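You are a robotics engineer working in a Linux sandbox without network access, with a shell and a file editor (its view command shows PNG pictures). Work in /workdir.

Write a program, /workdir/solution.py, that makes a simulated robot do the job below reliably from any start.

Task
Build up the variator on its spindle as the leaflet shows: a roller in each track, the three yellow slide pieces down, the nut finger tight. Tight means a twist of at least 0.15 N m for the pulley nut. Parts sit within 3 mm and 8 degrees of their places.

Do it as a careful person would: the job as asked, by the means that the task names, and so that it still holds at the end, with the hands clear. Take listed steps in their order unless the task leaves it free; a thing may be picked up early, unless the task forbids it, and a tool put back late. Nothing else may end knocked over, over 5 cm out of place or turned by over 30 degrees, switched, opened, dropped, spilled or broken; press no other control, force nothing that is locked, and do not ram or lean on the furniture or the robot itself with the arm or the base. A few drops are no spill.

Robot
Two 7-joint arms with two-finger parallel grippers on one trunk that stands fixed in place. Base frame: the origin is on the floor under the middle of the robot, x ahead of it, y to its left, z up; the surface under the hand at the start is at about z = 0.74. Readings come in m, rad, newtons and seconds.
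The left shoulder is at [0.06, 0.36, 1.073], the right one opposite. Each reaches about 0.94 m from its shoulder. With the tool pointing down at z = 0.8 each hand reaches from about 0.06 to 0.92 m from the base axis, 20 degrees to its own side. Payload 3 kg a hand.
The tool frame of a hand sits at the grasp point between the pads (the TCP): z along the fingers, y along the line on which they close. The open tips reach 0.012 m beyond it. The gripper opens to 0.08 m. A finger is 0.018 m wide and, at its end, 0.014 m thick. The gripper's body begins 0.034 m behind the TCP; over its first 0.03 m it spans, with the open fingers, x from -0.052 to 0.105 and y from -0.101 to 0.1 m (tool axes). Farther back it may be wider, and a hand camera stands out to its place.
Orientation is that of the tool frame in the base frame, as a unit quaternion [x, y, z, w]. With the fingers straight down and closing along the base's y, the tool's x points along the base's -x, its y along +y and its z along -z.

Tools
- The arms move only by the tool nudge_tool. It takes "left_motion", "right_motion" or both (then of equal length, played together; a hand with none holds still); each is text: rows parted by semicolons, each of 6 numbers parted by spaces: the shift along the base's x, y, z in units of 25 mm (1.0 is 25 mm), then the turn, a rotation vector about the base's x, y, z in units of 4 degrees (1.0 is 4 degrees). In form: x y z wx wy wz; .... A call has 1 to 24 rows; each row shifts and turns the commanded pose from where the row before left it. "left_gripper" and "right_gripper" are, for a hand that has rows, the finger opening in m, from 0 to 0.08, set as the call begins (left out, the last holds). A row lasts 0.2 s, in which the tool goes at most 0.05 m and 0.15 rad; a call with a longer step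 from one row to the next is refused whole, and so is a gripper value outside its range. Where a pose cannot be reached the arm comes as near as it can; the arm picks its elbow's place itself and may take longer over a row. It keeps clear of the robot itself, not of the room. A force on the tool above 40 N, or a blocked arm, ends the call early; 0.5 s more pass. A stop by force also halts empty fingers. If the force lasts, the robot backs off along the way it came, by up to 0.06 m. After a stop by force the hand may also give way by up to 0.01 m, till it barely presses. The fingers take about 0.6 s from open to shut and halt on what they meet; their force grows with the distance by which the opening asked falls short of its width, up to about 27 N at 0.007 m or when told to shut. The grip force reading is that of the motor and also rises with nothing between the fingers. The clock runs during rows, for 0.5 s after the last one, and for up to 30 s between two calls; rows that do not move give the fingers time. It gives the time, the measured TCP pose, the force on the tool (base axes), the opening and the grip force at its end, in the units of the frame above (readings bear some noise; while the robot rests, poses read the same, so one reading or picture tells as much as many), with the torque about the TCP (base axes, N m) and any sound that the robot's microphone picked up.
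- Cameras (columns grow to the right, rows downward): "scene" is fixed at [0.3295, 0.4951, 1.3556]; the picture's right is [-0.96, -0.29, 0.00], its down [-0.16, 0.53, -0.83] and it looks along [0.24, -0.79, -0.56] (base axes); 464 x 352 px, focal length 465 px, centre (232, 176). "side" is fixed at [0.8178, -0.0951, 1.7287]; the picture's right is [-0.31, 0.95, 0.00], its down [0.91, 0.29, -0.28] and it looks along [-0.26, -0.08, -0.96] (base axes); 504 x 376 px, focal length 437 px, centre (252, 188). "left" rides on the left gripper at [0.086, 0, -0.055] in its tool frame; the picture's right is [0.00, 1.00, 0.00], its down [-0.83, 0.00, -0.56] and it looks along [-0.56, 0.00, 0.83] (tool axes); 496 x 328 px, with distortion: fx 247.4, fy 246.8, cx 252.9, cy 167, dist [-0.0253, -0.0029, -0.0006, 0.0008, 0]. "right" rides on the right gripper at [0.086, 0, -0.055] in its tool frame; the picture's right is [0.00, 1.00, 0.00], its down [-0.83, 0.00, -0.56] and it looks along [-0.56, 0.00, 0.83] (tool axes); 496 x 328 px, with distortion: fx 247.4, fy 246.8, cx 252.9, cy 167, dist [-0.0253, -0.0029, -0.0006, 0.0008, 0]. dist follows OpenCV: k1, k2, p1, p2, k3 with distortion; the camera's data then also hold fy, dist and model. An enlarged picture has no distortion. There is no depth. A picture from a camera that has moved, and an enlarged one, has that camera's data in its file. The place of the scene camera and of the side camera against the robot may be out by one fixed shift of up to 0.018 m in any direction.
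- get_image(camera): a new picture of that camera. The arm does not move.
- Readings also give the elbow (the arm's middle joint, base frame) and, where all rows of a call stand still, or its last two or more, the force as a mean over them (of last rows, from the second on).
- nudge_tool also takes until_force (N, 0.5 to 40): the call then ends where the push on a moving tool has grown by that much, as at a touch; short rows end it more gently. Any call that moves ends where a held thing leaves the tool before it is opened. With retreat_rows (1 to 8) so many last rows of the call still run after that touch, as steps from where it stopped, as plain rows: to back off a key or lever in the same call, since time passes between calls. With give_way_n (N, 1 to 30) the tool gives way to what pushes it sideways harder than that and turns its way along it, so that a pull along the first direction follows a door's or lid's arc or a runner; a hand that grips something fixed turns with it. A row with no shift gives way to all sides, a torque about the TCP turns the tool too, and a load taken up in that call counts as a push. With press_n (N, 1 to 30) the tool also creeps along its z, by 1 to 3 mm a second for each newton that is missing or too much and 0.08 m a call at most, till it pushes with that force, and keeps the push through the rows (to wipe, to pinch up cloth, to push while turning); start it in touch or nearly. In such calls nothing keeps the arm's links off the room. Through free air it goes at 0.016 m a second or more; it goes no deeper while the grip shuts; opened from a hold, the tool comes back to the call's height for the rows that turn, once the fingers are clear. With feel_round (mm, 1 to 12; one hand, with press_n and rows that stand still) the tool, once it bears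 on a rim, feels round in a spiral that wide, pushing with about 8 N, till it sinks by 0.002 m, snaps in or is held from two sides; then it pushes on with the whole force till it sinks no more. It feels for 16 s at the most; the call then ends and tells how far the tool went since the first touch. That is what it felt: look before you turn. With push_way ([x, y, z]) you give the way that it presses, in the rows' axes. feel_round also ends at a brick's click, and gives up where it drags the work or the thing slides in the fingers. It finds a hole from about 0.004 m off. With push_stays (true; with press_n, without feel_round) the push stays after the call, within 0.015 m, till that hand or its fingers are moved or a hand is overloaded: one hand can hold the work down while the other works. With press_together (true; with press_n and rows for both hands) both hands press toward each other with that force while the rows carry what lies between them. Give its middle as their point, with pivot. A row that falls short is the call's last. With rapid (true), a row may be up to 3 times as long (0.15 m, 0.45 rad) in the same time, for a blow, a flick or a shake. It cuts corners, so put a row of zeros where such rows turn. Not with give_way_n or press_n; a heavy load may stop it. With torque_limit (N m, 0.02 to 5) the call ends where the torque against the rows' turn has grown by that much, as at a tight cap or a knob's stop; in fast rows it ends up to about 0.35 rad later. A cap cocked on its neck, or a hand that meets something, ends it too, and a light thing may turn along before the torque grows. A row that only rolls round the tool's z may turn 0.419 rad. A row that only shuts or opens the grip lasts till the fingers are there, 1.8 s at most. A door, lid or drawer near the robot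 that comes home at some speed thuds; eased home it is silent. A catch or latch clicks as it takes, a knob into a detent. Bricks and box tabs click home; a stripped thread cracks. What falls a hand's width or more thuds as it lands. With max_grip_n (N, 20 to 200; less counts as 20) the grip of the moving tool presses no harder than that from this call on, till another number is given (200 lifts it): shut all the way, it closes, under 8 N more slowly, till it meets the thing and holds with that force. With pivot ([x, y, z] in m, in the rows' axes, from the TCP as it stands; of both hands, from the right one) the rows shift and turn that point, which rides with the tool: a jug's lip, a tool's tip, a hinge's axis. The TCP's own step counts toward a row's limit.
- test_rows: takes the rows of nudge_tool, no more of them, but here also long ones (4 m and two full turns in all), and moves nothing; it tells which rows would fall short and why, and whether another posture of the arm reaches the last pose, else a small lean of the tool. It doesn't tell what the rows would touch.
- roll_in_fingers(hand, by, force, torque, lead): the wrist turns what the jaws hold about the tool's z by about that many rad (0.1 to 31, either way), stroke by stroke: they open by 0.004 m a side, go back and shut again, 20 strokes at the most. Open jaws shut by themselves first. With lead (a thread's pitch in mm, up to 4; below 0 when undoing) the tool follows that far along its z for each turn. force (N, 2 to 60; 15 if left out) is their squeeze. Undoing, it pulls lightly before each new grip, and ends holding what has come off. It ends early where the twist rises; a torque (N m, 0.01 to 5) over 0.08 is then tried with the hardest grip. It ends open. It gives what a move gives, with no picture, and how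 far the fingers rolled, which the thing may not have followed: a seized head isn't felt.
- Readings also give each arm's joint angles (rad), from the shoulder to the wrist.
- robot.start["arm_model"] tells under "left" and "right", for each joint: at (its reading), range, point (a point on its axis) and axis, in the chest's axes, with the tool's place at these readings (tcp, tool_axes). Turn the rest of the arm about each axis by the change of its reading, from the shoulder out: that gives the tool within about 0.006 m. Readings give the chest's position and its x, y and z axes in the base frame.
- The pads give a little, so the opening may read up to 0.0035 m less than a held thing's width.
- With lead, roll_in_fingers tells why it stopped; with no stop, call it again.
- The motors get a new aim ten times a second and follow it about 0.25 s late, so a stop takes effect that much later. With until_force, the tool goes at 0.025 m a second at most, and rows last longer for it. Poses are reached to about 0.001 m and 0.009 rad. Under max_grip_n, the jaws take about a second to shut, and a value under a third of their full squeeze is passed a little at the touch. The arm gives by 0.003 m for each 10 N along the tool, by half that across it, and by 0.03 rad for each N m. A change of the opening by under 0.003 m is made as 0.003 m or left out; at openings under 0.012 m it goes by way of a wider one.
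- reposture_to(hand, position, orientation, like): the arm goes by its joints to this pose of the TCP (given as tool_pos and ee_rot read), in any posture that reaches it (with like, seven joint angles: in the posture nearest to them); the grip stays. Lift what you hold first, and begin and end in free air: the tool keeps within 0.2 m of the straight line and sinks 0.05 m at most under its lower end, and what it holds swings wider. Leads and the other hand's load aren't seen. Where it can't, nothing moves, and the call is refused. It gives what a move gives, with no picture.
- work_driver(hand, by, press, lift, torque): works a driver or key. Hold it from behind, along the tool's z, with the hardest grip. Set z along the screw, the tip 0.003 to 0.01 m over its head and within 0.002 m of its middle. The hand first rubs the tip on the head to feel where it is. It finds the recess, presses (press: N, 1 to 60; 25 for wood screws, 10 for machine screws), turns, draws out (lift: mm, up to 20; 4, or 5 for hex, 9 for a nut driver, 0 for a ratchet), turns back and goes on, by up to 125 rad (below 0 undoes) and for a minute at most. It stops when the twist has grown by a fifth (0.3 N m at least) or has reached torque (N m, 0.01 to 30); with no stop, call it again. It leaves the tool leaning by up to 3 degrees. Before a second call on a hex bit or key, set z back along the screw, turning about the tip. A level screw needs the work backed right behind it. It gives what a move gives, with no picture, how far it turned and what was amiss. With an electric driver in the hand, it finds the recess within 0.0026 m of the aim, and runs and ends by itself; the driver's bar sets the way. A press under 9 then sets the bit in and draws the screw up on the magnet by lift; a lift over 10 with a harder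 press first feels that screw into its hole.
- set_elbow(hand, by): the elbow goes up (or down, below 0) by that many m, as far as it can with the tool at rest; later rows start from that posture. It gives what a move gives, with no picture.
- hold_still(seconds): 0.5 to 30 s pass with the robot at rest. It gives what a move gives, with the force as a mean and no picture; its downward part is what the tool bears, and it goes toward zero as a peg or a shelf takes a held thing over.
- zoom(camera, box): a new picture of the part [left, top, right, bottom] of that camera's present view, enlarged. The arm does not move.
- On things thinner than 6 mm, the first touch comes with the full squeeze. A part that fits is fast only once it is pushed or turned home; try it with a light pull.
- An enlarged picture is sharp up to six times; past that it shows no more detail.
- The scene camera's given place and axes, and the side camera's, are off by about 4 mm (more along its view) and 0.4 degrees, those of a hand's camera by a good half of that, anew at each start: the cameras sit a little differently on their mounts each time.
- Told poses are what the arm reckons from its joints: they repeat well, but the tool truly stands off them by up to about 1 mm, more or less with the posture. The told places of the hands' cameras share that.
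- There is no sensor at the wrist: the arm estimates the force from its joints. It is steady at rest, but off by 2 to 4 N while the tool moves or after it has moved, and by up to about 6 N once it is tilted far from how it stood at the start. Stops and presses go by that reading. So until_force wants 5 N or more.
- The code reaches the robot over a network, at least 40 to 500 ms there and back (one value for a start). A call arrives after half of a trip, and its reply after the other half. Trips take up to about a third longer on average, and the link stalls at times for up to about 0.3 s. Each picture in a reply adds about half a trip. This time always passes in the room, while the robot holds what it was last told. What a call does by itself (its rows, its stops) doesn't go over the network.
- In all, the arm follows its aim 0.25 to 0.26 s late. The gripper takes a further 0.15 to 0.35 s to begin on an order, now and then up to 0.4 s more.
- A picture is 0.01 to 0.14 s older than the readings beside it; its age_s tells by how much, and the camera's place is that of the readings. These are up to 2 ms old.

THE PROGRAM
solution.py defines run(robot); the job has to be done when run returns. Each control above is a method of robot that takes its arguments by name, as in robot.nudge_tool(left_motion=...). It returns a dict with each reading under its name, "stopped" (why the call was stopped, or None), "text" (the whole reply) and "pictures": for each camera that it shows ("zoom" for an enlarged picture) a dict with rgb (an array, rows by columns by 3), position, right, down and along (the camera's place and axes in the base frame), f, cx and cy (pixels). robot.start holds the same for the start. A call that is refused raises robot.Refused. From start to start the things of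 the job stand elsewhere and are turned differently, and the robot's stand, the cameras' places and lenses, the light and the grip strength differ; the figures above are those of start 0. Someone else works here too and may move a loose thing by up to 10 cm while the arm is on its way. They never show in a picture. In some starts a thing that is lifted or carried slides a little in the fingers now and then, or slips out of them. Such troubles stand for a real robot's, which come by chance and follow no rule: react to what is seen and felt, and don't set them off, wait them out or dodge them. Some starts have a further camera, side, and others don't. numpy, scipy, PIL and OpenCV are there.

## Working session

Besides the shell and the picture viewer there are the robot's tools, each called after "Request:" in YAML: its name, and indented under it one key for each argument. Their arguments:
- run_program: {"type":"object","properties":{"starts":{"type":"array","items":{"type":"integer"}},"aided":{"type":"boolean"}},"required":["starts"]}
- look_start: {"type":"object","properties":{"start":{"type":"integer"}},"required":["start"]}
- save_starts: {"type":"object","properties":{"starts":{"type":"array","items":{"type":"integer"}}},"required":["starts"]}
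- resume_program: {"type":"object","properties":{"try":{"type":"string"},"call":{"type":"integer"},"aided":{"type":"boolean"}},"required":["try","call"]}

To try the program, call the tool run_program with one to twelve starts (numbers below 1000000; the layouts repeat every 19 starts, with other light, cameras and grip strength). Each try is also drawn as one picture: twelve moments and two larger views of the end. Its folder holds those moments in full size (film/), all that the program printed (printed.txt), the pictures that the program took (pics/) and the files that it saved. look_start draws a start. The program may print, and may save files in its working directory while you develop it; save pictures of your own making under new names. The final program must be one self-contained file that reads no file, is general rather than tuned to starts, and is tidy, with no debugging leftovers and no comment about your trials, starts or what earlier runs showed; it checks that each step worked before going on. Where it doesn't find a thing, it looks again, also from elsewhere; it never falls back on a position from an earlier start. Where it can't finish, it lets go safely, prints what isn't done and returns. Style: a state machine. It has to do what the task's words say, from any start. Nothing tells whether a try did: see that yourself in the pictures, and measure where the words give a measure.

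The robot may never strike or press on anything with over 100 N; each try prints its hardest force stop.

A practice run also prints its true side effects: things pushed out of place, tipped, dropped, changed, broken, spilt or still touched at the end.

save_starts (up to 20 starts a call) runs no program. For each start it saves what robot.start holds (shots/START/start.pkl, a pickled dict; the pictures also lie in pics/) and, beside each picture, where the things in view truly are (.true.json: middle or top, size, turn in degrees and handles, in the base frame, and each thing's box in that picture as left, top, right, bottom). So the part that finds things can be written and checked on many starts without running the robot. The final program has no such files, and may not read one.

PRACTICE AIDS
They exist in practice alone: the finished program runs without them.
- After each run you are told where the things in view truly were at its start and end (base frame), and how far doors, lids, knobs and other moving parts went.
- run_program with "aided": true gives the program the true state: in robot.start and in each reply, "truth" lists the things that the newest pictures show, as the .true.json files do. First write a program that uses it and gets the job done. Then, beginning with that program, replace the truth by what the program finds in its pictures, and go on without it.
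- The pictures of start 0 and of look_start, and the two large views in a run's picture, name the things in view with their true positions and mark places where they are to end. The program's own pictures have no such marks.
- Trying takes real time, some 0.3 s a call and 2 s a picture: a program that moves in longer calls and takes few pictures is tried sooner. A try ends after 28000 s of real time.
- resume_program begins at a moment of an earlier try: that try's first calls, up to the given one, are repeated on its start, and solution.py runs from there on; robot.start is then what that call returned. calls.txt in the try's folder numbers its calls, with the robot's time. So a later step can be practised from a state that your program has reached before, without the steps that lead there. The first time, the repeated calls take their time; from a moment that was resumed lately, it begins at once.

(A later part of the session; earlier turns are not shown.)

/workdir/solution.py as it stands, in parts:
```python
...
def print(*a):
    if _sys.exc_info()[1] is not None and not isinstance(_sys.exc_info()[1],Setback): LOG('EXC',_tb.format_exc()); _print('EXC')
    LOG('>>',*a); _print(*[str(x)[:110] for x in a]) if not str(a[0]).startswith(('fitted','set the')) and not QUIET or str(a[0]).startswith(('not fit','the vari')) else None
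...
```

```bash
cd /workdir/dev; sed -n 290,540p p7_job.py; cat dbg.py stress.py
```

```text
            raise Setback(f'the {kind.name} is not where it was')
        moved = np.linalg.norm(carry(fit.pose, kind.shape.middle) - part.middle)
        part.pose, part.on_table = fit.pose, on_table
        if not on_table:
            part.pose = refine([view, self.observe(part, 8 * MM, view.eye)], kind.shape, fit.pose, FREE, spin=kind.spin).pose
        before = self.grasp
        self.grasp = self.planner.best_grasp([part], fetch=kind is not bench.due())
        self.looks += 1
        if not self.grasp:
            return self.choose
        elsewhere = moved > 6 * MM or np.linalg.norm(difference(before.tool, self.grasp.tool)[3:]) > 40 * DEG
        return self.approach if elsewhere and on_table and self.looks < 3 else self.take

    def take(self):
        arm, bench, part, kind, grasp = self.arm, self.bench, self.part, self.part.kind, self.grasp
        self.grasps += 1
        part.missed.append(grasp.tool)
        self.travel(grasp.hover)
        arm.open_to(grasp.opening)
        arm.settle(grasp.hover, (0, 0, 0))
        way = unit(grasp.tool[:3, 3] - grasp.hover[:3, 3])
        low = carry(grasp.tool, both_fingers(TIP_SKIN, grasp.width))[:, 2].min() < bench.floor(part) + 1.2 * MM
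        arm.creep(pose(way * (HOVER + 3 * MM * (low or kind is SHEAVE))) @ arm.aim)
        if (grasp.tool[:3, 3] - arm.tool[:3, 3]) @ way > 2 * MM:
            raise Setback(f'the hand met something above the {kind.name}')
        self.held = self.taken = inverse(arm.tool) @ grasp.pose
        if not self.see_in_hand() or np.linalg.norm(difference(self.taken, self.held)[:2] / (3 * MM, 4 * MM)) > 1:
            raise Setback(f'the {kind.name} is not between the fingers')
        arm.open_to(0)
        if not (min(grip.width for grip in kind.grips) - 3.5) * MM < arm.gap < grasp.width + 1.2 * MM:
            gap = arm.gap
            arm.open_to(grasp.opening)
            raise Setback(f'the fingers shut to {gap / MM:.1f} mm on the {kind.name}')
        self.taken[1, 3] -= carry(self.taken, np.multiply(kind.grips[0].centre, MM))[1] * grasp.direct
        self.held, arm.held_gap, self.seat = self.taken, arm.gap, None
        part.missed.pop()
        part.rechecks = 0
        if kind is NUT and grasp.direct and bench.off_spindle(part.middle) < 3 * MM:
            return self.screw
        return self.lift

    def lift(self):
        """Takes the part out from under the rim of the fixture, if it lies there, and up."""
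        arm, bench, part, grasp = self.arm, self.bench, self.part, self.grasp
        under = 58 * MM - bench.off_spindle(carry(part.pose, part.kind.shape.corners)).min()
        if part.on_table and under > 0:
            arm.move(pose(unit((part.middle - bench.fixture[:3, 3]) * (1, 1, 0)) * under + 0.7 * MM * UP) @ arm.aim, 3 * MM)
        arm.move(pose((grasp.hover - grasp.tool)[:3, 3] / 2) @ arm.aim, 5 * MM)
        return self.fit if grasp.direct else self.set_aside

    def set_aside(self):
        """Sets the held part down where it can be taken better."""
        arm, part, kind = self.arm, self.part, self.part.kind
        self.see_in_hand()
        tool = self.planner.putting_down(part, self.held, arm.gap, self.spots_taken)
        if tool is None:
            print(f'there is no place to set the {kind.name} down')
            return self.give_up
        self.spots_taken.append(carry(tool @ self.held, kind.shape.middle))
        self.travel(raised(tool, 30 * MM))
        arm.creep(raised(tool, -3 * MM))
        if arm.tool[2, 3] > tool[2, 3] + 5 * MM:
            raise Setback(f'the {kind.name} met something above the table')
        part.pose, part.on_table = kind.at_rest(arm.tool @ self.held, self.bench.table), True
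        self.cleared.add(part)
        self.let_go(SPARE)
        print(f'set the {kind.name} aside')
        return self.choose

    def nearest_seat(self):
        """The free seat to which the hand can take the held part with the least turn, or None."""
        seats = self.bench.free_seats(self.part)
        angles, fine = self.planner.workable(seats @ inverse(self.held))
        turn = np.abs(angles[:, 6] - (self.arm.angles[6] if self.part.kind.seat[0] else 0))
        return seats[np.argmin(np.where(fine, turn, np.inf))] if fine.any() else None

    def fit(self):
        """Carries the part over its seat, measures both, and lowers it till it bears."""
        arm, bench, part, kind = self.arm, self.bench, self.part, self.part.kind
        self.seat = self.nearest_seat()
        if self.seat is None:
            return self.set_aside
        self.travel(raised(self.seat @ inverse(self.held), (kind.entry + 22) * MM))
        for aside in np.array([0, 0.8, -0.8]) * (MM if kind is SLIDE else -MM):
            if not self.see_in_hand():
                raise Setback(f'the {kind.name} does not show in the fingers')
            shift = difference(self.taken, self.held)
            if np.linalg.norm(shift[:3]) > (2.5 if kind is ROLLER else 3.5) * MM or np.linalg.norm(shift[3:5]) > 6 * DEG:
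                raise Setback(f'the {kind.name} sits {np.linalg.norm(shift[:3]) / MM:.1f} mm and '
                              f'{np.linalg.norm(shift[3:]) / DEG:.0f} degrees off in the fingers')
            if kind.seat[0]:
                self.see_sheave()
                seats = bench.free_seats(part)
                self.seat = seats[np.argmin(np.linalg.norm(seats[:, :3, 3] - self.seat[:3, 3], axis=1))]
            elif kind is not PLATE:
                self.seat = upright(*self.seat[:3, 3], yaw_of(arm.tool @ self.held))
            tool = self.seat @ pose(aside * X) @ inverse(self.held)
            arm.move(raised(tool, arm.aim[2, 3] - tool[2, 3]))
            over = raised(tool, (kind.entry + 3) * MM)
            if not arm.creep(over):
                arm.settle(over, self.held[:3, 3])
                if kind is SLIDE:
                    self.turn_to_notch(tool)
                arm.creep(raised(arm.aim, tool[2, 3] - 3 * MM - arm.aim[2, 3]))
            height = arm.tool[2, 3] - tool[2, 3]
            if height < kind.drop * MM:
                part.pose = self.seat
                if kind is NUT:
                    return self.screw
                self.let_go(4 * MM if kind is ROLLER else 8 * MM)
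                return self.check
            print(f'the {kind.name} stopped {height / MM:.1f} mm above its seat')
            arm.move(raised(arm.aim, (kind.entry + 22) * MM - height), 5 * MM)
        raise Setback(f'the {kind.name} does not go down')

    def turn_to_notch(self, tool):
        """Where a rib stands off the middle of the plate's notch, turns the sheave by the slide piece on that rib."""
        arm, sheave, plate = self.arm, self.bench.seated(SHEAVE)[0], self.bench.seated(PLATE)[0]
        off = wrapped(yaw_of(plate.pose) - yaw_of(sheave.pose), PLATE.period * DEG)
        if abs(off) > 1.5 * DEG and not arm.creep(raised(arm.aim, tool[2, 3] + 8.5 * MM - arm.aim[2, 3])):
            turn = sheave.pose @ pose(turn=off * UP) @ inverse(sheave.pose)
            arm.move(turn @ arm.aim, 1.5 * MM)
            sheave.pose, self.seat = turn @ sheave.pose, turn @ self.seat

    def check(self):
        part = self.part
        self.seat = None
        view = self.observe(part, 6 * MM + part.kind.entry * MM / 4)
        if part.kind is ROLLER:
            self.see_sheave()
        if not self.sits_right(part, view):
            raise Setback(f'the {part.kind.name} does not sit right')
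        print(f'fitted the {part.kind.name}')
        return self.choose

    def press_home(self):
        """Presses lightly with the fingertips on a part that has caught on its way down, and strokes it upright."""
        arm, part, kind = self.arm, self.part, self.part.kind
        place = (kind.grips[0].centre[0] * MM, 0, kind.shape.corners[:, 2].max() + TIP)
        tools = self.bench.own_seat(part) @ np.array([pointing_down(place, yaw) for yaw in (np.pi, 0)])
        lean = kind.up(part.pose) * (10 * MM, 10 * MM, 0) * (kind is ROLLER)
        tool = pose(lean * (part.rechecks % 2)) @ tools[np.argmax(self.planner.workable(tools)[1])]
        self.travel(raised(tool, HOVER))
        arm.open_to(0)
        arm.creep(raised(tool, -2 * MM))
        if arm.tool[2, 3] > tool[2, 3] + 1.5 * MM and np.linalg.norm(lean) > 1 * MM:
            arm.play(arm.line(pose(-2 * lean) @ arm.aim, 1 * MM), press_n=5)
            arm.aim = arm.tool
        arm.move(raised(arm.aim, HOVER))
        return self.check

    def screw(self):
        """Runs the nut down its thread, stroke by stroke; if it binds on the way, it is undone a little."""
        arm, nut, down, binds = self.arm, self.part, False, 0
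        arm.held_gap, self.seat = None, None
        while self.screwings < MOST_SCREWINGS:
            self.screwings += 1
            stop = arm.call('roll_in_fingers', hand='right', by=25, force=15, torque=0.2, lead=THREAD_PITCH)
            was_down, down = down, self.nut_is_down()
            if down and (stop or was_down):
                return self.tighten
            if nut not in self.bench.parts or stop and 'hold nothing' in stop:
                break
            binds = binds + 1 if stop else 0
            if binds == 2:
                arm.call('roll_in_fingers', hand='right', by=-4, force=30, lead=-THREAD_PITCH)
                binds = 0
        arm.open_to(NUT.grips[0].width * MM + SPARE)
        raise Setback('the nut does not screw down')

    def tighten(self):
        """Turns the nut by its flats with the full squeeze.

        Once it stands it levers the jaws apart, which takes a twist of at least the squeeze times a flat's length.
        """
        arm, nut, grip = self.arm, self.part, NUT.grips[0]
        place = np.multiply(grip.centre, MM) + (TIP - grip.bite * MM) * UP
        tools = nut.pose @ np.array([pointing_down(place, yaw) for yaw in YAWS[::4]])
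        stroke = pose(turn=24 * DEG * Z)
        angles, fine = arm.chain.solve(tools)
        fine &= arm.chain.solve(tools @ stroke)[1]
        tool = tools[np.argmin(np.where(fine, np.abs(angles[:, 6] - arm.angles[6]), np.inf))]
        arm.open_to(grip.width * MM + SPARE)
        arm.move(tool, 3 * MM)
        arm.settle(tool, (0, 0, 0))
        arm.open_to(0)
        on_flats, squeeze = arm.gap, arm.reading['right_gripper_force']
        arm.play(arm.line(arm.aim @ stroke, 1 * MM), torque_limit=0.8)
        twist = squeeze * FLAT * (arm.gap > on_flats + 0.8 * MM > grip.width * MM - 1.5 * MM)
        arm.open_to(grip.width * MM + SPARE)
        if not self.nut_is_down() or twist < TIGHT:
            return self.screw
        nut.seated = True
        arm.move(raised(arm.aim, HOVER))
        print(f'tightened the nut with {twist:.2f} N m or more')
        return self.choose

    def inspect(self):
        """Looks at the rollers once more before the plate covers them."""
        self.see_sheave()
        for part in self.bench.seated(ROLLER):
            if not self.sits_right(part, self.observe(part, 6 * MM)):
                raise Setback('a roller no longer sits right')
        self.inspected = True
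        return self.choose

    # ------------------------------------------------ setbacks and the end

    def recover(self):
        arm = self.arm
        if not self.calibrated:
            return self.find_spindle
        if arm.aim[2, 3] < self.bench.table + 0.15:
            arm.play(arm.line(backed(arm.aim, 30 * MM), 5 * MM))
        if arm.held_gap:
            return self.set_aside
        if self.seat is not None:
            self.part.pose, self.seat = self.seat, None
            if self.sits_right(self.part, self.observe(self.part, 20 * MM)):
                return self.choose
        on_variator = self.part in self.bench.loose() and self.bench.off_spindle(self.part.middle) < 55 * MM
        return self.choose if on_variator and len(self.part.missed) < 2 else self.survey

    def give_up(self):
        arm = self.arm
        try:
            if arm.held_gap:
                arm.creep(raised(arm.aim, self.bench.table - arm.aim[2, 3]))
                self.let_go(SPARE)
        except MISHAPS as setback:
            print(f'give_up: {setback}')
        return self.finish

    def finish(self):
        bench = self.bench
        try:
            if bench:
                self.travel(pointing_down(bench.fixture[:3, 3] + (-0.02, 0, 0.2)))
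                self.picture(SHEAVE.shape, bench.seats(SHEAVE)[0], 20 * MM)
        except MISHAPS as setback:
            print(f'finish: {setback}')
        undone = [kind.name for kind in STEPS if not bench or len(bench.seated(kind)) < kind.count]
        print('not fitted: ' + ', '.join(undone) if undone else 'the variator is built up and the nut is tight')


def run(robot):
    Job(robot).run()


# ---- debugging wrapper
import time as _time
np.set_printoptions(precision=1,suppress=True,linewidth=200)
_log=open('log.txt','w')
_arm=[None]
def LOG(*a):
    t=_arm[0].reading['time'] if _arm[0] else 0
    _log.write(f'{t:6.0f} {_time.process_time():4.0f} '+' '.join(str(round(float(x),2)) if isinstance(x,(float,np.floating)) else str(x) for x in a)+'\n'); _log.flush()
_print=print
import sys as _sys, traceback as _tb
def print(*a):
    if _sys.exc_info()[1] is not None and not isinstance(_sys.exc_info()[1],Setback): LOG('EXC',_tb.format_exc()); _print('EXC')
    LOG('>>',*a); _print(*[str(x)[:110] for x in a]) if not str(a[0]).startswith(('fitted','set the')) and not QUIET or str(a[0]).startswith(('not fit','the vari')) else None
QUIET=False
def six(T,U=np.eye(4)):
    d=difference(U,T); return np.r_[d[:3]/MM,d[3:]/DEG]
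def _wrap(cls,name,after):
    f=getattr(cls,name) if cls else globals()[name]
    def g(*a,**k):
        r=f(*a,**k); after(r,*a,**k); return r
    g.__name__=name
    setattr(cls,name,g) if cls else globals().__setitem__(name,g)
def _g(g): return None if not g else (g.part.kind.name,round(float(g.cost)),'direct' if g.direct else 'fetch',(g.tool[:3,3]*1000).round().tolist(),'yaw',round(yaw_of(g.tool@DOWN)/DEG),'lean',round(tilt_of(g.tool@DOWN)/DEG))
_wrap(Job,'__init__',lambda r,s,*a:_arm.__setitem__(0,s.arm))
_wrap(Job,'calibrate',lambda r,s:LOG('calibrated',six(s.arm.mount_error),six(s.bench.fixture),s.arm.mat_tint*100))
_wrap(Job,'survey',lambda r,s:LOG('survey',[k.name for k in STEPS if s.bench.missing(k)],[(p.kind.name[:5],*(p.middle*1000).round().astype(int).tolist(),round(yaw_of(p.pose)/DEG),round(p.kind.askew(p.pose)/DEG),round(p.score,2)) for p in s.bench.loose()]))
_wrap(Job,'choose',lambda r,s:LOG('choose',r.__name__,_g(s.grasp) if r.__name__=='approach' else ''))
_wrap(Job,'approach',lambda r,s:LOG('approach',r.__name__,six(s.part.pose),s.part.on_table,_g(s.grasp)))
_wrap(Job,'take',lambda r,s:LOG('taken',s.arm.gap*1000))
_wrap(Arm,'creep',lambda r,s,T:LOG('  creep',r,six(s.tool,T),np.array(s.reading['right_force'])) if r else None)
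_sih=Job.see_in_hand
_bf=best_fit
_last=[0]
def best_fit(*a,**k):
    r=_bf(*a,**k); _last[0]=r.score; return r
def _see(s):
    h=s.held.copy(); r=_sih(s); LOG('  in hand',r,_last[0],six(s.held,h)); return r
Job.see_in_hand=_see
_wrap(Job,'see_sheave',lambda r,s:LOG('  sheave',_last[0],six(s.bench.seated(SHEAVE)[0].pose,s.bench.fixture)[[0,1,5]],[round(wrapped(yaw_of(p.pose)-yaw_of(s.bench.seated(SHEAVE)[0].pose),120*DEG)/DEG,1) for p in s.bench.seated(PLATE)]))
_sr=Job.sits_right
def _sits(s,part,view):
    global best_fit
    keep=best_fit; got=[]
    def bf(*a,**k):
        r=keep(*a,**k); got.append(r); return r
    best_fit=bf
    r=_sr(s,part,view); best_fit=keep
    st=s.bench.own_seat(part); LOG('  sits',part.kind.name,r,got[0].score,np.r_[(inverse(st)@got[0].pose)[:3,3]*1000,part.kind.askew(got[0].pose)/DEG,wrapped(yaw_of(got[0].pose)-yaw_of(st),(part.kind.period or 1)*DEG)/DEG]); return r
Job.sits_right=_sits
_wrap(Job,'let_go',lambda r,s,w:LOG('  let go at',six(raised(s.arm.tool,-HOVER)@s.held,s.part.pose)))
def _call(r,s,control,*a,**k):
    if 'torque_limit' in k: LOG('  turn',r,s.gap*1000,s.reading['right_gripper_force'],s.reading['right_ft_torque'][2])
    if control=='roll_in_fingers': LOG('  roll',r,s.reading.get('fingers rolled'),six(s.tool)[:3],s.gap*1000)
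    elif r and 'as much as was asked' not in r: LOG('  STOP',control,r,six(s.tool),s.reading.get('stops so far'))
    for key in s.reading:
        if 'sound' in key or 'heard' in key: LOG('  SOUND',key,s.reading[key])
_wrap(Arm,'call',_call)
import pickle as _pk
_trace=open('trace.txt','w'); _n=[0]
def _call2(r,s,control,*a,**k):
    _n[0]+=1
    _trace.write(f"{s.reading['time']:6.1f} {s.side[0]} {control[:5]} tool {six(s.tool)[:3]} yaw {yaw_of(s.tool@DOWN)/DEG:.0f} aim-tool {six(s.aim,s.tool)} F {np.array(s.reading[s.side+'_force'])} gap {s.gap*1000:.1f} q {np.round(s.angles,2).tolist()} {sorted(k.keys()-{'hand','position','orientation','like','right_motion'})} {r or ''}\n"); _trace.flush()
_wrap(Arm,'call',_call2)
def _viewdump(v): return dict(rgb=v.rgb,T=v.T,told=v.told,focal=v.focal,centre=v.centre,dist=v.dist,tool=v.tool,screens=[(next((n for n,o in globals().items() if o is sh or getattr(o,'shape',None) is sh),None),T) for sh,T in v.screens])
_fits=open('fits.pkl','wb')
def _keep(v,k,f,tag):
    _pk.dump((_arm[0].reading['time'],k.name+' '+tag,f.pose,f.score,f.score>SURE,dict(_viewdump(v),mat_tint=v.mat_tint)),_fits); _fits.flush()
def _rec(r,v,k,*a):
    LOG('  looks',k.name,r[0].score,r[1]); _keep(v,k,r[0],'rec')
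_wrap(None,'recognise',_rec)
def _bf2(r,v,shape,*a,**kw):
    k=next((k for k in STEPS if k.shape is shape or (shape is RIBS and k is SHEAVE)),None)
    if k: _keep(v,k,r,'fit')
_wrap(None,'best_fit',_bf2)
def _state(s):
    b=s.bench
    return dict(fixture=b.fixture,parts=[(p.kind.name,p.pose,p.seated,p.on_table,p.score,p.missed) for p in b.parts],boards=[tuple(x) for x in b.boards],wall=b.wall,top=b.top,litter=b.litter.astype(np.float16),free=b.free.astype(np.float16),
        mount=s.arm.mount,mount_error=s.arm.mount_error,mat_tint=s.arm.mat_tint,reading={k:v for k,v in s.arm.reading.items() if k!='pictures'},start=s.arm.robot.start)
def _dump(name): return lambda r,s:_pk.dump(_state(s),open(name,'wb')) if s.bench else None
import os as _os
_wrap(Job,'survey',lambda r,s:_dump('survey.pkl' if _os.path.exists('first.pkl') else 'first.pkl')(r,s))
_wrap(Job,'give_up',_dump('end.pkl'))
MOST_SETBACKS=12

# ---- stress: forced drops and tilted releases
QUIET=True; MOST_SETBACKS=22
_rng=[None]; _job=[None]; _plan={}
def _init(r,s,robot):
    _job[0]=s; _rng[0]=g=np.random.default_rng(int(np.asarray(robot.start['pictures']['right']['rgb']).sum())+SALT)
    for k in g.choice(len(DROPS),NDROPS,replace=False): _plan[DROPS[k]]=int(g.integers(1,5))
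    _plan['tilt']=set(g.choice(np.arange(1,7),NTILTS,replace=False).tolist()); _plan['n']=0
    LOG('PLAN',{getattr(k,'name',k):v for k,v in _plan.items()})
SALT=0; DROPS=[BOSS,ROLLER,PLATE,SLIDE,WASHER,NUT,SHEAVE]; NDROPS=4; NTILTS=0
_wrap(Job,'__init__',_init)
_call0=Arm.call
def _dropping(s,control,*a,**k):
    j=_job[0]
    if s.held_gap and j.part.kind in _plan and control=='reposture_to' and j.grasp.direct and j.seat is not None and len(j.bench.seated(j.part.kind))>=(_plan[j.part.kind] if j.part.kind is ROLLER else _plan[j.part.kind]%3 if j.part.kind is SLIDE else 0):
        g=_rng[0]; kind=j.part.kind; del _plan[kind]; T=a[0]; d=difference(s.aim,T); n=np.linalg.norm(d[:3])
        f=g.uniform(0.3,0.9) if kind in (SHEAVE,PLATE,BOSS) else max(0.1,1-g.uniform(0.03,0.09)/n)
        mid=stepped(s.aim,d*f); mid[2,3]=max(mid[2,3],T[2,3]-5*MM) if kind not in (SHEAVE,PLATE,BOSS) else mid[2,3]
        s.move(raised(s.aim,mid[2,3]-s.aim[2,3])); s.move(mid)
        LOG('DROP',kind.name,six(s.tool@j.held,j.bench.fixture)[:3]); v=unit(d[:3]*(1,1,0))*0.25
        s.robot.nudge_tool(right_motion=';'.join([f'{v[0]} {v[1]} 0 0 0 0']*4),right_gripper=min(0.08,s.gap+0.008)); s.robot.nudge_tool(right_motion='0 0 0 0 0 0',right_gripper=0)
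        return _call0(s,'hold_still',seconds=0.5)
    return _call0(s,control,*a,**k)
Arm.call=_dropping
_let_go0=Job.let_go
def _tilted(s,width):
    if s.part.kind is ROLLER and s.seat is not None:
        _plan['n']+=1
        if _plan['n'] in _plan['tilt']:
            g=_rng[0]; a=g.uniform(12,24)*g.choice([-1,1]); arm=s.arm
            h=max(0,11*MM-((arm.tool@s.held)[2,3]-s.seat[2,3])); arm.move(raised(arm.aim,h),3*MM)
            p=(arm.tool@s.held)[:3,3]-9*MM*UP; arm.play(arm.line(pose(p,a*DEG*s.seat[:3,0])@pose(-p)@arm.aim,2*MM),until_force=10); LOG('TILT',a)
    _let_go0(s,width)
Job.let_go=_tilted
```

```bash
cd /workdir/dev; cat ed.py ev.sh lg.sh rs.py; cat dv.py | head -60; ls /workdir; ls /workdir/runs 2>/dev/null | tail -20
```

```text
def sub(f,a,b):
    s=open(f).read(); assert s.count(a)==1,(f,a,s.count(a)); open(f,'w').write(s.replace(a,b))
def between(f,a,b,new):
    s=open(f).read(); i=s.index(a); k=s.index(b,i); open(f,'w').write(s[:i]+new+s[k:])
#!/bin/bash
# ev.sh run... : the notable events
for r in "$@"; do echo "== $r"; grep -h "DROP\|TILT\|>> \|STOP\|EXC\|SOUND\|  turn\|  roll\|press_home\|survey \[[^]]" /workdir/runs/$r/log.txt | grep -v "fitted the\|variator is" | sed 's/^ *\([0-9]*\) *[0-9]* */\1 /; s/  */ /g; s/the twist at the wrist rose to the torque asked for/TQ/; s/>> //; s/ in the fingers//; s/ the / /g; s/\(roll [A-Za-z]* [0-9.]*\).*/\1/; s/\(survey \[[^]]*\]\).*/\1/' | cut -c1-90 | tr '\n' '|'; echo; done
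#!/bin/bash
# lg.sh run from to : log without the routine lines
awk -v a=${2:-0} -v b=${3:-99999} '$1>=a && $1<=b' /workdir/runs/$1/log.txt | cut -c1-${4:-170} | sed 's/  */ /g'
"""rs.py RUN PKL experiment.py : builds a solution that restores the job's state of an earlier try"""
import sys,pickle,zlib,base64,subprocess
run,name,exp=sys.argv[1:4]
d=pickle.load(open(f'/workdir/runs/{run}/{name}','rb'))
st=dict(d['start']); st['pictures']={k:v for k,v in st['pictures'].items() if k in('left','right')}; d['start']=st
blob=base64.b64encode(zlib.compress(pickle.dumps(d))).decode()
open('/tmp/rs_mid.py','w').write(f'''
import base64,zlib,types
_D=_pk.loads(zlib.decompress(base64.b64decode("{blob}")))
def restore(robot):
    d=_D; KIND={{k.name:k for k in STEPS}}
    j=Job(types.SimpleNamespace(start=d['start'])); a=j.arm; a.robot=j.other_arm.robot=robot
    a.reading=robot.hold_still(seconds=0.5); a.aim=a.tool; a.mount=d['mount']; a.mount_error=d['mount_error']; a.mat_tint=d['mat_tint']; j.calibrated=True
    b=j.bench=Bench(d['fixture']); b.parts=[Part(KIND[n],*r) for n,*r in d['parts']]; b.boards=[Board(*x) for x in d['boards']]
    b.wall,b.top,b.litter,b.free=d['wall'],d['top'],d['litter'].astype(float),d['free'].astype(float)
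    j.planner=Planner(a,b); return j
def go(j,state,until=()):
    while state and state.__name__ not in until:
        try: state=state()
        except Setback as s:
            print(f'{{state.__name__}}: {{s}}'); j.setbacks+=1; state=j.recover if j.setbacks<MOST_SETBACKS else j.give_up
''')
subprocess.run(['./build.sh','dbg.py','/tmp/rs_mid.py',exp])
"""offline helpers"""
import sys,pickle,glob,os,types,numpy as np,cv2,json
src=''.join(open(f).read() for f in sorted(glob.glob('/workdir/dev/'+os.environ.get('OLD','')+'p[1-7]_*.py')))
S=types.ModuleType('S'); sys.modules['S']=S
exec(compile(src,'S','exec'),S.__dict__)
globals().update({k:v for k,v in S.__dict__.items() if not k.startswith('__')})
np.set_printoptions(precision=1,suppress=True,linewidth=200)
KIND={k.name+s:k for k in STEPS for s in ('',' rec',' fit')}
def six(T,U=np.eye(4)):
    d=difference(U,T); return np.r_[d[:3]/MM,d[3:]/DEG]
def mkview(d):
    T=d['told']
    v=View(dict(rgb=d['rgb'],position=T[:3,3],right=T[:3,0],down=T[:3,1],along=T[:3,2],f=d['focal'][0],fy=d['focal'][1],cx=d['centre'][0]+.5,cy=d['centre'][1]+.5,dist=d['dist']),inverse(T)@d['T'],d.get('mat_tint'))
    v.tool=d['tool']
    v.screens=[(getattr(getattr(S,n),'shape',getattr(S,n)),T) for n,T in d['screens'] if n]
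    return v
def fits(run):
    f=open(f'/workdir/runs/{run}/fits.pkl','rb')
    while True:
        try: yield pickle.load(f)
        except EOFError: return
def draw(v,items,scale=2):
    im=cv2.resize(v.rgb[...,::-1].copy(),None,fx=scale,fy=scale,interpolation=cv2.INTER_CUBIC)
    for (shape,T),c in zip(items,[(0,0,255),(255,255,0),(255,0,255),(0,255,255)]*9):
        for p in v.outline(shape,T)[1]: cv2.circle(im,tuple(int(round((x+.5)*scale-.5)) for x in p),1,c,-1)
    return im
def sheet(ims,cols,path='/tmp/m.png'):
    while len(ims)%cols: ims.append(ims[0]*0)
    cv2.imwrite(path,np.vstack([np.hstack(ims[i:i+cols]) for i in range(0,len(ims),cols)]))
def job(run,name='first.pkl'):
    d=pickle.load(open(f'/workdir/runs/{run}/{name}','rb'))
    robot=types.SimpleNamespace(start=d['start'])
    j=Job(robot); j.arm.reading=d['reading']; j.arm.aim=j.arm.tool; j.arm.mount=d['mount']; j.arm.mount_error=d['mount_error']; j.arm.mat_tint=d['mat_tint']
    b=j.bench=Bench(d['fixture']); b.parts=[Part(KIND[n],*r) for n,*r in d['parts']]; b.boards=[Board(*x) for x in d['boards']]
    b.wall,b.top,b.litter,b.free=d['wall'],d['top'],d['litter'].astype(float),d['free'].astype(float)
    j.planner=Planner(j.arm,b); return j
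def g_(g): return None if not g else (g.part.kind.name,round(float(g.cost)),'direct' if g.direct else 'fetch',(g.tool[:3,3]*1000).round().tolist(),'yaw',round(yaw_of(g.tool@DOWN)/DEG),'lean',round(tilt_of(g.tool@DOWN)/DEG))
NAMES={'pulley boss':BOSS,'sliding sheave':SHEAVE,'roller weight':ROLLER,'ramp plate':PLATE,'slide piece':SLIDE,'pulley washer':WASHER,'pulley nut':NUT}
def truth(k):
    things=[]
    for f in glob.glob(f'/workdir/shots/{k}/pics/*.true.json'):
        for t in json.load(open(f))['things']:
            if not any(t['name']==o['name'] and np.allclose(t['centre'],o['centre'],atol=.002) for o in things): things.append(t)
    return things
def mock(k):
    start=pickle.load(open(f'/workdir/shots/{k}/start.pkl','rb'))
    j=Job(types.SimpleNamespace(start=start)); th=truth(k)
    sp=sorted([t['centre'] for t in th if t['name']=='steel plate']); y0=sp[0][1]-.302
    xy=np.array([t['centre'][:2] for t in th if t['name'] in NAMES])
    x0=max([sp[0][0]+d for d in (.143,.018,-.107)],key=lambda x:np.abs(xy-(x,y0)).max(1).min()-0.1*abs(xy[:,0].mean()-x))
    b=j.bench=Bench(upright(x0,y0,.74)); b.wall=y0-.35
    b.boards=[Board(upright(x0+.238,y0+.47,.74),.15),Board(upright(max(x0+.18,xy[xy[:,1]<y0+.17,0].max()+.03),y0-.05,.74),.216)]
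    for t in th:
        if t['name']=='leaflet' and t['centre'][1]<y0+.25:
            yaw=(t['yaw']+90)*DEG; b.boards.append(Board(upright(t['centre'][0]-.0913*np.cos(yaw),t['centre'][1]-.0913*np.sin(yaw),.74,yaw),.216))
        if t['name'] in NAMES:
            kind=NAMES[t['name']]; T=upright(0,0,0,(t['yaw']+(30 if kind in (SHEAVE,PLATE,NUT) else 0))*DEG)
            b.parts.append(Part(kind,kind.standing(pose(np.array(t['centre'])-carry(T,kind.shape.middle))@T,b.table)))
    cells=b.places(np.mgrid[0:660,0:840].T)
    b.top=(cells[...,0]>x0-.23)&(cells[...,1]>b.wall)&(cells[...,1]<y0+.24)&(cells[...,0]<x0+.17)
dev
pics
runs
shots
solution.py
start0
029_start12
029_start3
029_start8
029_start9
030_start8
031_start9
032_start13
032_start14
032_start15
032_start16
032_start17
032_start18
033_start15
034_start15
035_start0
035_start1
035_start2
035_start4
035_start5
035_start7
```

```bash
cd /workdir/dev; df -h /workdir | tail -1; du -sh ../runs; for r in 0 1 2 4 5 7; do grep -h -B4 -A1 "STOP" ../runs/035_start$r/log.txt | grep -B4 -A1 "force" | cut -c1-230 | sed 's/  */ /g'; done; for r in 1 5 2; do grep -n -B3 -A1 "force on\|overload\|limit" ../runs/035_start$r/trace.txt | grep -v torque_limit | cut -c1-260| sed 's/  */ /g' | head -14; done
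```

```text
/dev/vda        252G  7.3G   74G   9% /
5.9G	../runs
 212 66 choose approach ('roller', 104, 'fetch', [615.0, -234.0, 760.0], 'yaw', -8, 'lean', 15)
 220 67 looks roller 0.54 True
 220 67 approach take [ 618.8 -233.9 749.1 -0. -0. 96.4] True ('roller', 98, 'fetch', [614.0, -233.0, 760.0], 'yaw', -8, 'lean', 0)
 227 67 in hand True 0.4 [-0.1 -0.5 -0.2 -0. -0. 0.1]
 229 67 STOP nudge_tool stopped in row 1 (right hand): the force on the tool passed its limit at 40 N (the readings are from after the stop); the commanded pose is now the measured one [ 614. -232.7 760.2 11.7 179.5 -
 229 67 taken 16.9
 754 129 choose approach ('slide piece', 84, 'fetch', [711.0, -205.0, 761.0], 'yaw', 160, 'lean', 15)
 759 131 looks slide piece 0.71 True
 759 132 approach take [ 702.9 -201.6 740.1 0. -0. 43.5] True ('slide piece', 83, 'fetch', [710.0, -204.0, 761.0], 'yaw', 162, 'lean', 15)
 771 132 in hand True 0.72 [-0.4 -0.2 -0.5 -0.5 -0. -0.4]
 773 132 STOP nudge_tool stopped in row 1 (right hand): the force on the tool passed its limit at 40 N (the readings are from after the stop); the commanded pose is now the measured one [ 709.5 -204.1 761.3 -173.8 27.9 2
 773 132 taken 12.4
57- 201.1 r nudge tool [ 682.9 -234.3 866.7] yaw 15 aim-tool [ 0.3 -0.5 0.2 -0.2 -0.1 0. ] F [0.7 0.8 0.1] gap 20.9 q [0.2, 0.53, 0.0, 1.88, -0.01, 0.74, -0.06] ['until_force'] 
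58- 201.9 r nudge tool [ 682.9 -235.6 866.8] yaw 15 aim-tool [ 0.5 0.5 0.1 -0.2 -0.1 0. ] F [0.1 0.6 0. ] gap 20.9 q [0.2, 0.53, 0.0, 1.88, -0.01, 0.74, -0.06] [] 
59- 202.7 r nudge tool [ 683.6 -234.6 867.3] yaw 15 aim-tool [ 0.1 -0.1 -0.4 -0.2 -0.1 0. ] F [ 0.3 0. -0.4] gap 20.9 q [0.2, 0.53, 0.0, 1.88, -0.01, 0.74, -0.06] [] 
60: 207.8 r nudge tool [ 684. -234.8 802.2] yaw 15 aim-tool [0. 0. 0. 0. 0. 0.] F [ 0.1 -0.7 0.6] gap 20.9 q [0.2, 0.66, 0.0, 1.86, -0.01, 0.63, -0.06] ['until_force'] stopped in row 20 (right hand): the force on the tool changed by as much as was asked; th
61- 208.8 r nudge tool [ 683.9 -234.7 802.2] yaw 15 aim-tool [-0.2 0. -3.3 0.2 0.2 -0. ] F [0.3 0. 5.9] gap 20.9 q [0.2, 0.66, -0.0, 1.86, -0.02, 0.62, -0.05] ['until_force'] 
--
67- 221.7 r repos tool [ 613.8 -233.4 822. ] yaw -7 aim-tool [ 0. 0.2 0.1 0.1 0.1 -0.1] F [0.9 0.9 0.1] gap 28.8 q [0.25, 0.46, -0.02, 2.15, 0.01, 0.53, 0.35] [] 
68- 223.0 r nudge tool [ 613.7 -232.9 822. ] yaw -7 aim-tool [ 0.1 -0.3 0.1 0.1 0.1 -0.1] F [ 0.7 0.1 -0.2] gap 25.9 q [0.25, 0.46, -0.02, 2.15, 0.01, 0.53, 0.35] ['right_gripper'] 
69- 227.2 r nudge tool [ 613.9 -232.9 760.1] yaw -7 aim-tool [-0.1 -0.3 -0. 0.1 0.1 -0.1] F [1.4 0.3 0.8] gap 25.9 q [0.24, 0.61, -0.02, 2.11, 0.02, 0.42, 0.35] ['until_force'] 
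70: 228.7 r nudge tool [ 614. -232.7 760.2] yaw -7 aim-tool [0. 0. 0. 0. 0. 0.] F [ 0.8 -0.1 0.7] gap 16.9 q [0.24, 0.61, -0.02, 2.11, 0.02, 0.42, 0.35] ['right_gripper'] stopped in row 1 (right hand): the force on the tool passed its limit at 40 N (the rea
71- 229.5 r nudge tool [ 613.1 -233. 761.2] yaw -7 aim-tool [-0.1 0.3 -0.3 0. 0. 0. ] F [0.6 0.1 0.8] gap 16.9 q [0.24, 0.61, -0.02, 2.12, 0.02, 0.42, 0.35] [] 
72- 231.6 r nudge tool [ 613.1 -233.4 792.5] yaw -7 aim-tool [-0.1 0.7 -0.6 0. 0. 0. ] F [-0.4 0.6 -0.1] gap 16.9 q [0.25, 0.53, -0.02, 2.14, 0.02, 0.47, 0.35] [] 
73- 233.2 r nudge tool [ 613.2 -233.3 807.6] yaw -7 aim-tool [-0.2 0.6 -0.7 0. 0.1 -0. ] F [ 0.6 0.1 -1.6] gap 16.9 q [0.25, 0.49, -0.02, 2.15, 0.01, 0.5, 0.35] [] 
74- 234.4 r repos tool [ 538.5 -165.3 790.7] yaw 15 aim-tool [ 0.5 -0.5 -0.6 0.1 -0.2 -0.1] F [ 0. -0.9 -0.3] gap 16.9 q [0.38, 0.45, 0.01, 2.28, 0.0, 0.46, 0.12] [] 
44- 180.7 r nudge tool [ 633.5 -184.7 886.5] yaw -15 aim-tool [-0.2 -0.2 0.9 -0.1 -0.2 0. ] F [-0.7 1. -5. ] gap 30.7 q [0.29, 0.4, 0.0, 2.03, 0.0, 0.71, 0.55] ['until_force'] 
45- 183.5 r nudge tool [ 633.5 -184.8 886.5] yaw -15 aim-tool [ 0.1 -0.1 0.9 -0.2 -0.1 0. ] F [-0.8 1.2 -5. ] gap 30.7 q [0.29, 0.4, 0.0, 2.03, 0.0, 0.71, 0.55] [] 
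46- 185.7 r nudge tool [ 633.8 -185. 868.1] yaw -15 aim-tool [-0.2 0.1 0.6 -0.1 -0.2 -0. ] F [ 1.6 0.7 -4.4] gap 30.7 q [0.29, 0.44, 0.0, 2.03, 0.0, 0.67, 0.55] ['until_force'] 
47: 190.9 r nudge tool [ 634.1 -184.7 803.7] yaw -15 aim-tool [0. 0. 0. 0. 0. 0.] F [-0.8 0.2 -3.9] gap 30.7 q [0.29, 0.57, 0.0, 2.02, 0.0, 0.55, 0.55] ['until_force'] stopped in row 20 (right hand): the force on the tool changed by as much as was asked; the
48- 192.1 r nudge tool [ 633.7 -185.1 803.7] yaw -15 aim-tool [-0.1 0.2 -3. -0.1 -0.1 0. ] F [ 0.6 -1.2 2.6] gap 30.7 q [0.29, 0.57, 0.0, 2.02, 0.0, 0.55, 0.55] ['until_force'] 
--
58- 218.3 r nudge tool [ 656.1 -197.5 840.8] yaw -30 aim-tool [-0.4 -0.3 0.1 -0.1 0. 0.1] F [-0.6 -0.1 -0.6] gap 12.7 q [0.28, 0.53, -0.02, 1.96, 0.01, 0.65, 0.78] ['until_force'] 
59- 221.3 r nudge tool [ 655.6 -198.6 840.8] yaw -30 aim-tool [ 0. 0.5 0.1 -0. -0. 0. ] F [ 0. 0.4 -0.2] gap 12.7 q [0.28, 0.53, -0.02, 1.96, 0.01, 0.65, 0.78] [] 
60- 223.6 r nudge tool [ 656. -198.3 821.1] yaw -30 aim-tool [-0.4 0.2 0.3 -0. -0. 0. ] F [-0.7 0.3 0.3] gap 12.7 q [0.28, 0.57, -0.02, 1.95, 0.01, 0.62, 0.78] ['until_force'] 
61: 226.4 r nudge tool [ 656.4 -198.1 805.2] yaw -30 aim-tool [0. 0. 0. 0. 0. 0.] F [-1.5 0.5 -0.5] gap 12.7 q [0.28, 0.61, -0.02, 1.94, 0.01, 0.59, 0.78] ['until_force'] stopped in row 8 (right hand): the force on the tool changed by as much as was asked; t
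62- 227.7 r nudge tool [ 656.1 -198. 805.1] yaw -30 aim-tool [-0.5 -0.1 -3.7 -0.1 0.2 0. ] F [0.9 0.4 6.1] gap 12.7 q [0.28, 0.61, -0.02, 1.95, 0.01, 0.58, 0.78] ['until_force'] 
--
102- 358.9 r nudge tool [ 611.7 -172.1 841.2] yaw -30 aim-tool [-0.1 0.2 -0.1 -0. -0.1 -0.2] F [-0.8 1.7 -0.1] gap 12.7 q [0.3, 0.45, 0.02, 2.1, -0.02, 0.59, 0.87] ['until_force'] 
103- 361.8 r nudge tool [ 611.1 -171.5 841.4] yaw -31 aim-tool [ 0. -0.2 -0.3 -0.1 -0. 0.1] F [-2.1 -0.1 -1. ] gap 12.7 q [0.31, 0.45, 0.02, 2.1, -0.02, 0.59, 0.88] [] 
25- 109.5 r nudge tool [ 532.7 -235.5 866.8] yaw 15 aim-tool [ 0.4 0.6 0.4 -0.1 0.2 -0. ] F [0.5 1. 0. ] gap 21.1 q [0.21, 0.19, 0.05, 2.44, -0.02, 0.51, 0.02] ['until_force'] 
26- 110.6 r nudge tool [ 533.3 -234.5 867.2] yaw 15 aim-tool [-0. -0. -0. -0.1 0.2 -0. ] F [0. 0.7 0.1] gap 21.1 q [0.21, 0.19, 0.05, 2.44, -0.02, 0.51, 0.02] [] 
27- 111.7 r nudge tool [ 533.3 -234.6 867.2] yaw 15 aim-tool [-0.2 -0.2 -0. -0.1 0.2 -0. ] F [0. 0.7 0.1] gap 21.1 q [0.21, 0.19, 0.05, 2.44, -0.02, 0.51, 0.02] [] 
28: 116.8 r nudge tool [ 533.8 -234.9 802. ] yaw 15 aim-tool [0. 0. 0. 0. 0. 0.] F [-0.3 0.3 2.4] gap 21.1 q [0.25, 0.36, 0.0, 2.42, -0.01, 0.36, 0.01] ['until_force'] stopped in row 19 (right hand): the force on the tool changed by as much as was asked; th
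29- 118.8 r nudge tool [ 533.1 -234.5 802.2] yaw 15 aim-tool [ 0.7 -0.4 -0.2 0. 0. 0. ] F [-0.1 0.5 1.4] gap 29.2 q [0.26, 0.36, 0.0, 2.42, -0.01, 0.36, 0.01] ['right_gripper'] 
--
41- 151.6 r nudge tool [ 533.3 -235. 887. ] yaw 60 aim-tool [-0.1 -0.1 0.5 0.1 -0.1 0.2] F [-0.2 1. -2.1] gap 31.4 q [0.24, 0.14, 0.02, 2.44, -0.01, 0.56, -0.77] ['until_force'] 
42- 154.4 r nudge tool [ 533.2 -235. 887. ] yaw 60 aim-tool [ 0.1 0.2 0.5 0.1 -0.2 0. ] F [-0.1 1. -2.1] gap 31.4 q [0.24, 0.14, 0.02, 2.44, -0.01, 0.56, -0.77] [] 
43- 156.7 r nudge tool [ 533.2 -235.2 868.9] yaw 60 aim-tool [ 0.1 0.4 -0.1 0.1 -0.2 0. ] F [-0.4 1.2 -1.9] gap 31.4 q [0.24, 0.18, 0.02, 2.44, -0.02, 0.52, -0.77] ['until_force'] 
44: 162.3 r nudge tool [ 533.6 -235.1 803.7] yaw 60 aim-tool [0. 0. 0. 0. 0. 0.] F [-0.3 0.2 -1.9] gap 31.4 q [0.24, 0.36, 0.02, 2.42, -0.03, 0.36, -0.76] ['until_force'] stopped in row 20 (right hand): the force on the tool changed by as much as was asked; 
45- 163.8 r nudge tool [ 533.8 -235.1 803.8] yaw 60 aim-tool [-0.2 0. -0.1 0. 0. 0. ] F [-0.1 0.2 1.1] gap 39.2 q [0.24, 0.36, 0.02, 2.42, -0.03, 0.36, -0.76] ['right_gripper'] 
--
56- 195.9 r nudge tool [ 556.5 -248.1 840.6] yaw 150 aim-tool [-0.6 -0. -0.5 -0.1 0.1 0. ] F [-0.7 -0.7 0.8] gap 12.9 q [0.24, 0.3, -0.02, 2.37, 0.01, 0.48, -2.4] ['until_force'] 
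57- 199.2 r nudge tool [ 557.2 -248.5 840.6] yaw 149 aim-tool [-0.5 -0.3 -0.5 0.1 0. 0.2] F [-0.9 0.4 0.6] gap 12.9 q [0.24, 0.3, -0.02, 2.37, 0.01, 0.48, -2.4] [] 
```

```bash
cd /workdir/dev; sed -n 178,184p ../runs/035_start1/calls.txt | cut -c1-200; grep -n " 77[0-9]\.[0-9]" ../runs/035_start5/calls.txt | cut -c1-200 | head; grep -h "STOP" ../runs/0[23]*/log.txt | grep "limit at" | sed 's/.*limit at \([0-9]*\) N.*/\1/' | sort | uniq -c; grep -l "limit at" ../runs/0[23]*/log.txt
cat > /tmp/e1.py <<'E'
def run(robot):
    r=robot.nudge_tool(right_motion='0 0 0 0 0 0',right_gripper=0,max_grip_n=20)
    print(r['time'],r['stopped'],r['right_finger_gap'],r['right_gripper_force'],r['right_force'],r['right_tool_pos'])
    r=robot.nudge_tool(right_motion='0 0 0 0 0 0',right_gripper=0,max_grip_n=200)
    print(r['time'],r['stopped'],r['right_finger_gap'],r['right_gripper_force'],r['right_force'],r['right_tool_pos'])
    print(r['text'][:900])
E
cp /tmp/e1.py ../solution.py
```

```text
178 221.7 s reposture_to
179 223.0 s nudge_tool
180 227.2 s nudge_tool
181 227.4 s zoom
182 228.7 s nudge_tool
183 229.5 s nudge_tool
184 231.6 s nudge_tool
469:469 771.1 s nudge_tool
470:470 771.5 s zoom
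471:471 773.1 s nudge_tool
472:472 775.4 s nudge_tool
473:473 775.8 s zoom
474:474 778.8 s nudge_tool
      3 40
../runs/029_start11/log.txt
../runs/035_start1/log.txt
../runs/035_start5/log.txt
```

Request:
resume_program:
  try: "035_start1"
  call: 181

```text
start 1: the program ran to its end; ended at 230 s after 2 calls; force stops 0; side effects: va roller3 is still touched; picture: runs/036_start1/film.png
truly, at the start (base frame, m): pulley boss middle [0.56, -0.129, 0.755], turned 164.0 degrees; sliding sheave middle [0.736, -0.396, 0.76], turned 99.0 degrees; roller weight middle [0.549, -0.3, 0.749], turned 146.0 degrees; roller weight middle [0.856, -0.445, 0.749], turned 58.0 degrees; roller weight middle [0.865, -0.221, 0.749], turned 33.0 degrees; roller weight middle [0.619, -0.183, 0.749], turned -141.0 degrees; roller weight middle [0.55, -0.224, 0.749], turned 158.0 degrees; roller weight middle [0.834, -0.173, 0.749], turned 100.0 degrees; ramp plate middle [0.551, -0.407, 0.757], turned -122.0 degrees; slide piece middle [0.616, -0.297, 0.748], turned 12.0 degrees; slide piece middle [0.738, -0.29, 0.748], turned -52.0 degrees; slide piece middle [0.603, -0.218, 0.748], turned 167.0 degrees; pulley washer middle [0.765, -0.155, 0.741], turned -71.0 degrees; pulley nut middle [0.854, -0.321, 0.747], turned -42.0 degrees; steel plate middle [0.54, 0.067, 0.751], turned -90.0 degrees; release bearing middle [0.54, 0.177, 0.745], turned -90.0 degrees
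truly, at the end (base frame, m): pulley boss middle [0.683, -0.235, 0.785], turned -166.0 degrees; sliding sheave middle [0.736, -0.396, 0.76], turned 99.0 degrees; roller weight middle [0.549, -0.3, 0.749], turned 146.0 degrees; roller weight middle [0.856, -0.445, 0.749], turned 58.0 degrees; roller weight middle [0.865, -0.221, 0.749], turned 33.0 degrees; roller weight middle [0.618, -0.233, 0.749], turned 133.0 degrees; roller weight middle [0.55, -0.224, 0.749], turned 158.0 degrees; roller weight middle [0.834, -0.173, 0.749], turned 100.0 degrees; ramp plate middle [0.551, -0.407, 0.757], turned -122.0 degrees; slide piece middle [0.616, -0.297, 0.748], turned 12.0 degrees; slide piece middle [0.738, -0.29, 0.748], turned -52.0 degrees; slide piece middle [0.599, -0.228, 0.748], turned 140.0 degrees; pulley washer middle [0.765, -0.155, 0.741], turned -71.0 degrees; pulley nut middle [0.854, -0.321, 0.747], turned -42.0 degrees; steel plate middle [0.665, 0.067, 0.751], turned -90.0 degrees; steel plate middle [0.54, 0.067, 0.751], turned -90.0 degrees
228.7 None 0.0169 19.1 [1.4, 0.3, 0.8] [0.614, -0.2332, 0.7603]
229.5 None 0.0169 19.1 [1.4, 0.3, 0.8] [0.614, -0.2332, 0.7603]
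time: 229.5
left_tool_pos: [0.3002, 0.2797, 1.0604]
left_ee_rot: [0.0, 1.0, 0.0, 0.0]
left_force: [0.3, -0.7, -2.1]
left_mean force: [0.31, -0.64, -2.18]
left_ft_torque: [0.07, 0.1, -0.01]
left_finger_gap: 0.0799
left_gripper_force: 0.1
left_joint angles: [0.422, -1.021, -0.093, 2.906, -0.084, 1.255, 0.401]
left_elbow: [-0.1432, 0.4601, 1.3079]
right_tool_pos: [0.614, -0.2332, 0.7603]
right_ee_rot: [0.065, 0.998, -0.001, 0.001]
right_force: [1.4, 0.3, 0.8]
right_mean force: [1.38, 0.29, 0.85]
right_ft_torque: [-0.05, 0.11, 0.08]
right_finger_gap: 0.0169
right_gripper_force: 19.1
right_joint angles: [0.244, 0.611, -0.017, 2.114, 0.017, 0.415, 0.346]
right_elbow: [0.3018, -0.301, 1.285]
right joints allow a turn about the tool's z of: [2.443, -4.712]
chest position: [-0.0001, -0.0, 1.073]
chest axes: [[1.0, 0.0, 0.0], [0.0, 1.0, 0.0], [0.0, 0.0, 1.0]]
```

```bash
cd /workdir/dev; grep -B6 -A2 "limit at" ../runs/029_start11/log.txt | cut -c1-250 | sed 's/  */ /g'
```

```text
 88 22 choose approach ('slide piece', 46, 'fetch', [494.0, -303.0, 762.0], 'yaw', -39, 'lean', 0)
 92 23 looks slide piece 0.68 True
 92 23 approach take [ 493.6 -303.8 740.7 0. -0. -127.8] True ('slide piece', 45, 'fetch', [494.0, -304.0, 762.0], 'yaw', -38, 'lean', 0)
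 101 23 in hand True 0.73 [-0.5 0.3 -0.6 0.1 -0.7 -0.2]
 102 23 taken 12.7
 104 24 in hand True 0.71 [-0.4 0.2 -0.4 -0.8 -0.7 -0.3]
 110 24 STOP nudge_tool stopped in row 9 (right hand): the force on the tool passed its limit at 40 N (the readings are from after the stop); the commanded pose is now the measured one [ 533.6 -434.1 761.8 -89.6 -155.5 -0.9] 1, the hardest 
 111 24 creep True [ 0.3 0.1 4. 0.1 -0.2 0.1] [ 1.1 -0.7 0.2]
 114 24 let go at [-0.7 0.4 1.2 0.5 -0.9 0. ]
```

```bash
cd /workdir/dev; cat > ../solution.py <<'E'
def run(robot):
    r=robot.nudge_tool(right_motion='0 0 0 0 0 0',right_gripper=0)
    print(r['time'],r['stopped'],r['right_finger_gap'],r['right_gripper_force'],r['right_force'],r['right_tool_pos'],r.get('stops so far'))
    r=robot.nudge_tool(right_motion='0 0 0 0 0 0',right_gripper=0.026)
    r=robot.nudge_tool(right_motion='0 0 0 0 0 0',right_gripper=0,max_grip_n=20)
    print(r['time'],r['stopped'],r['right_finger_gap'],r['right_gripper_force'],r['right_force'],r['right_tool_pos'])
    r=robot.nudge_tool(right_motion='0 0 0 0 0 0; 0 0 0 0 0 0; 0 0 0 0 0 0',right_gripper=0.004,max_grip_n=200)
    print(r['time'],r['stopped'],r['right_finger_gap'],r['right_gripper_force'],r['right_force'],r['right_tool_pos'])
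    r=robot.hold_still(seconds=2)
    print(r['time'],r['stopped'],r['right_finger_gap'],r['right_gripper_force'],r['right_force'],r['right_tool_pos'])
E
```

```text
(no output)
```

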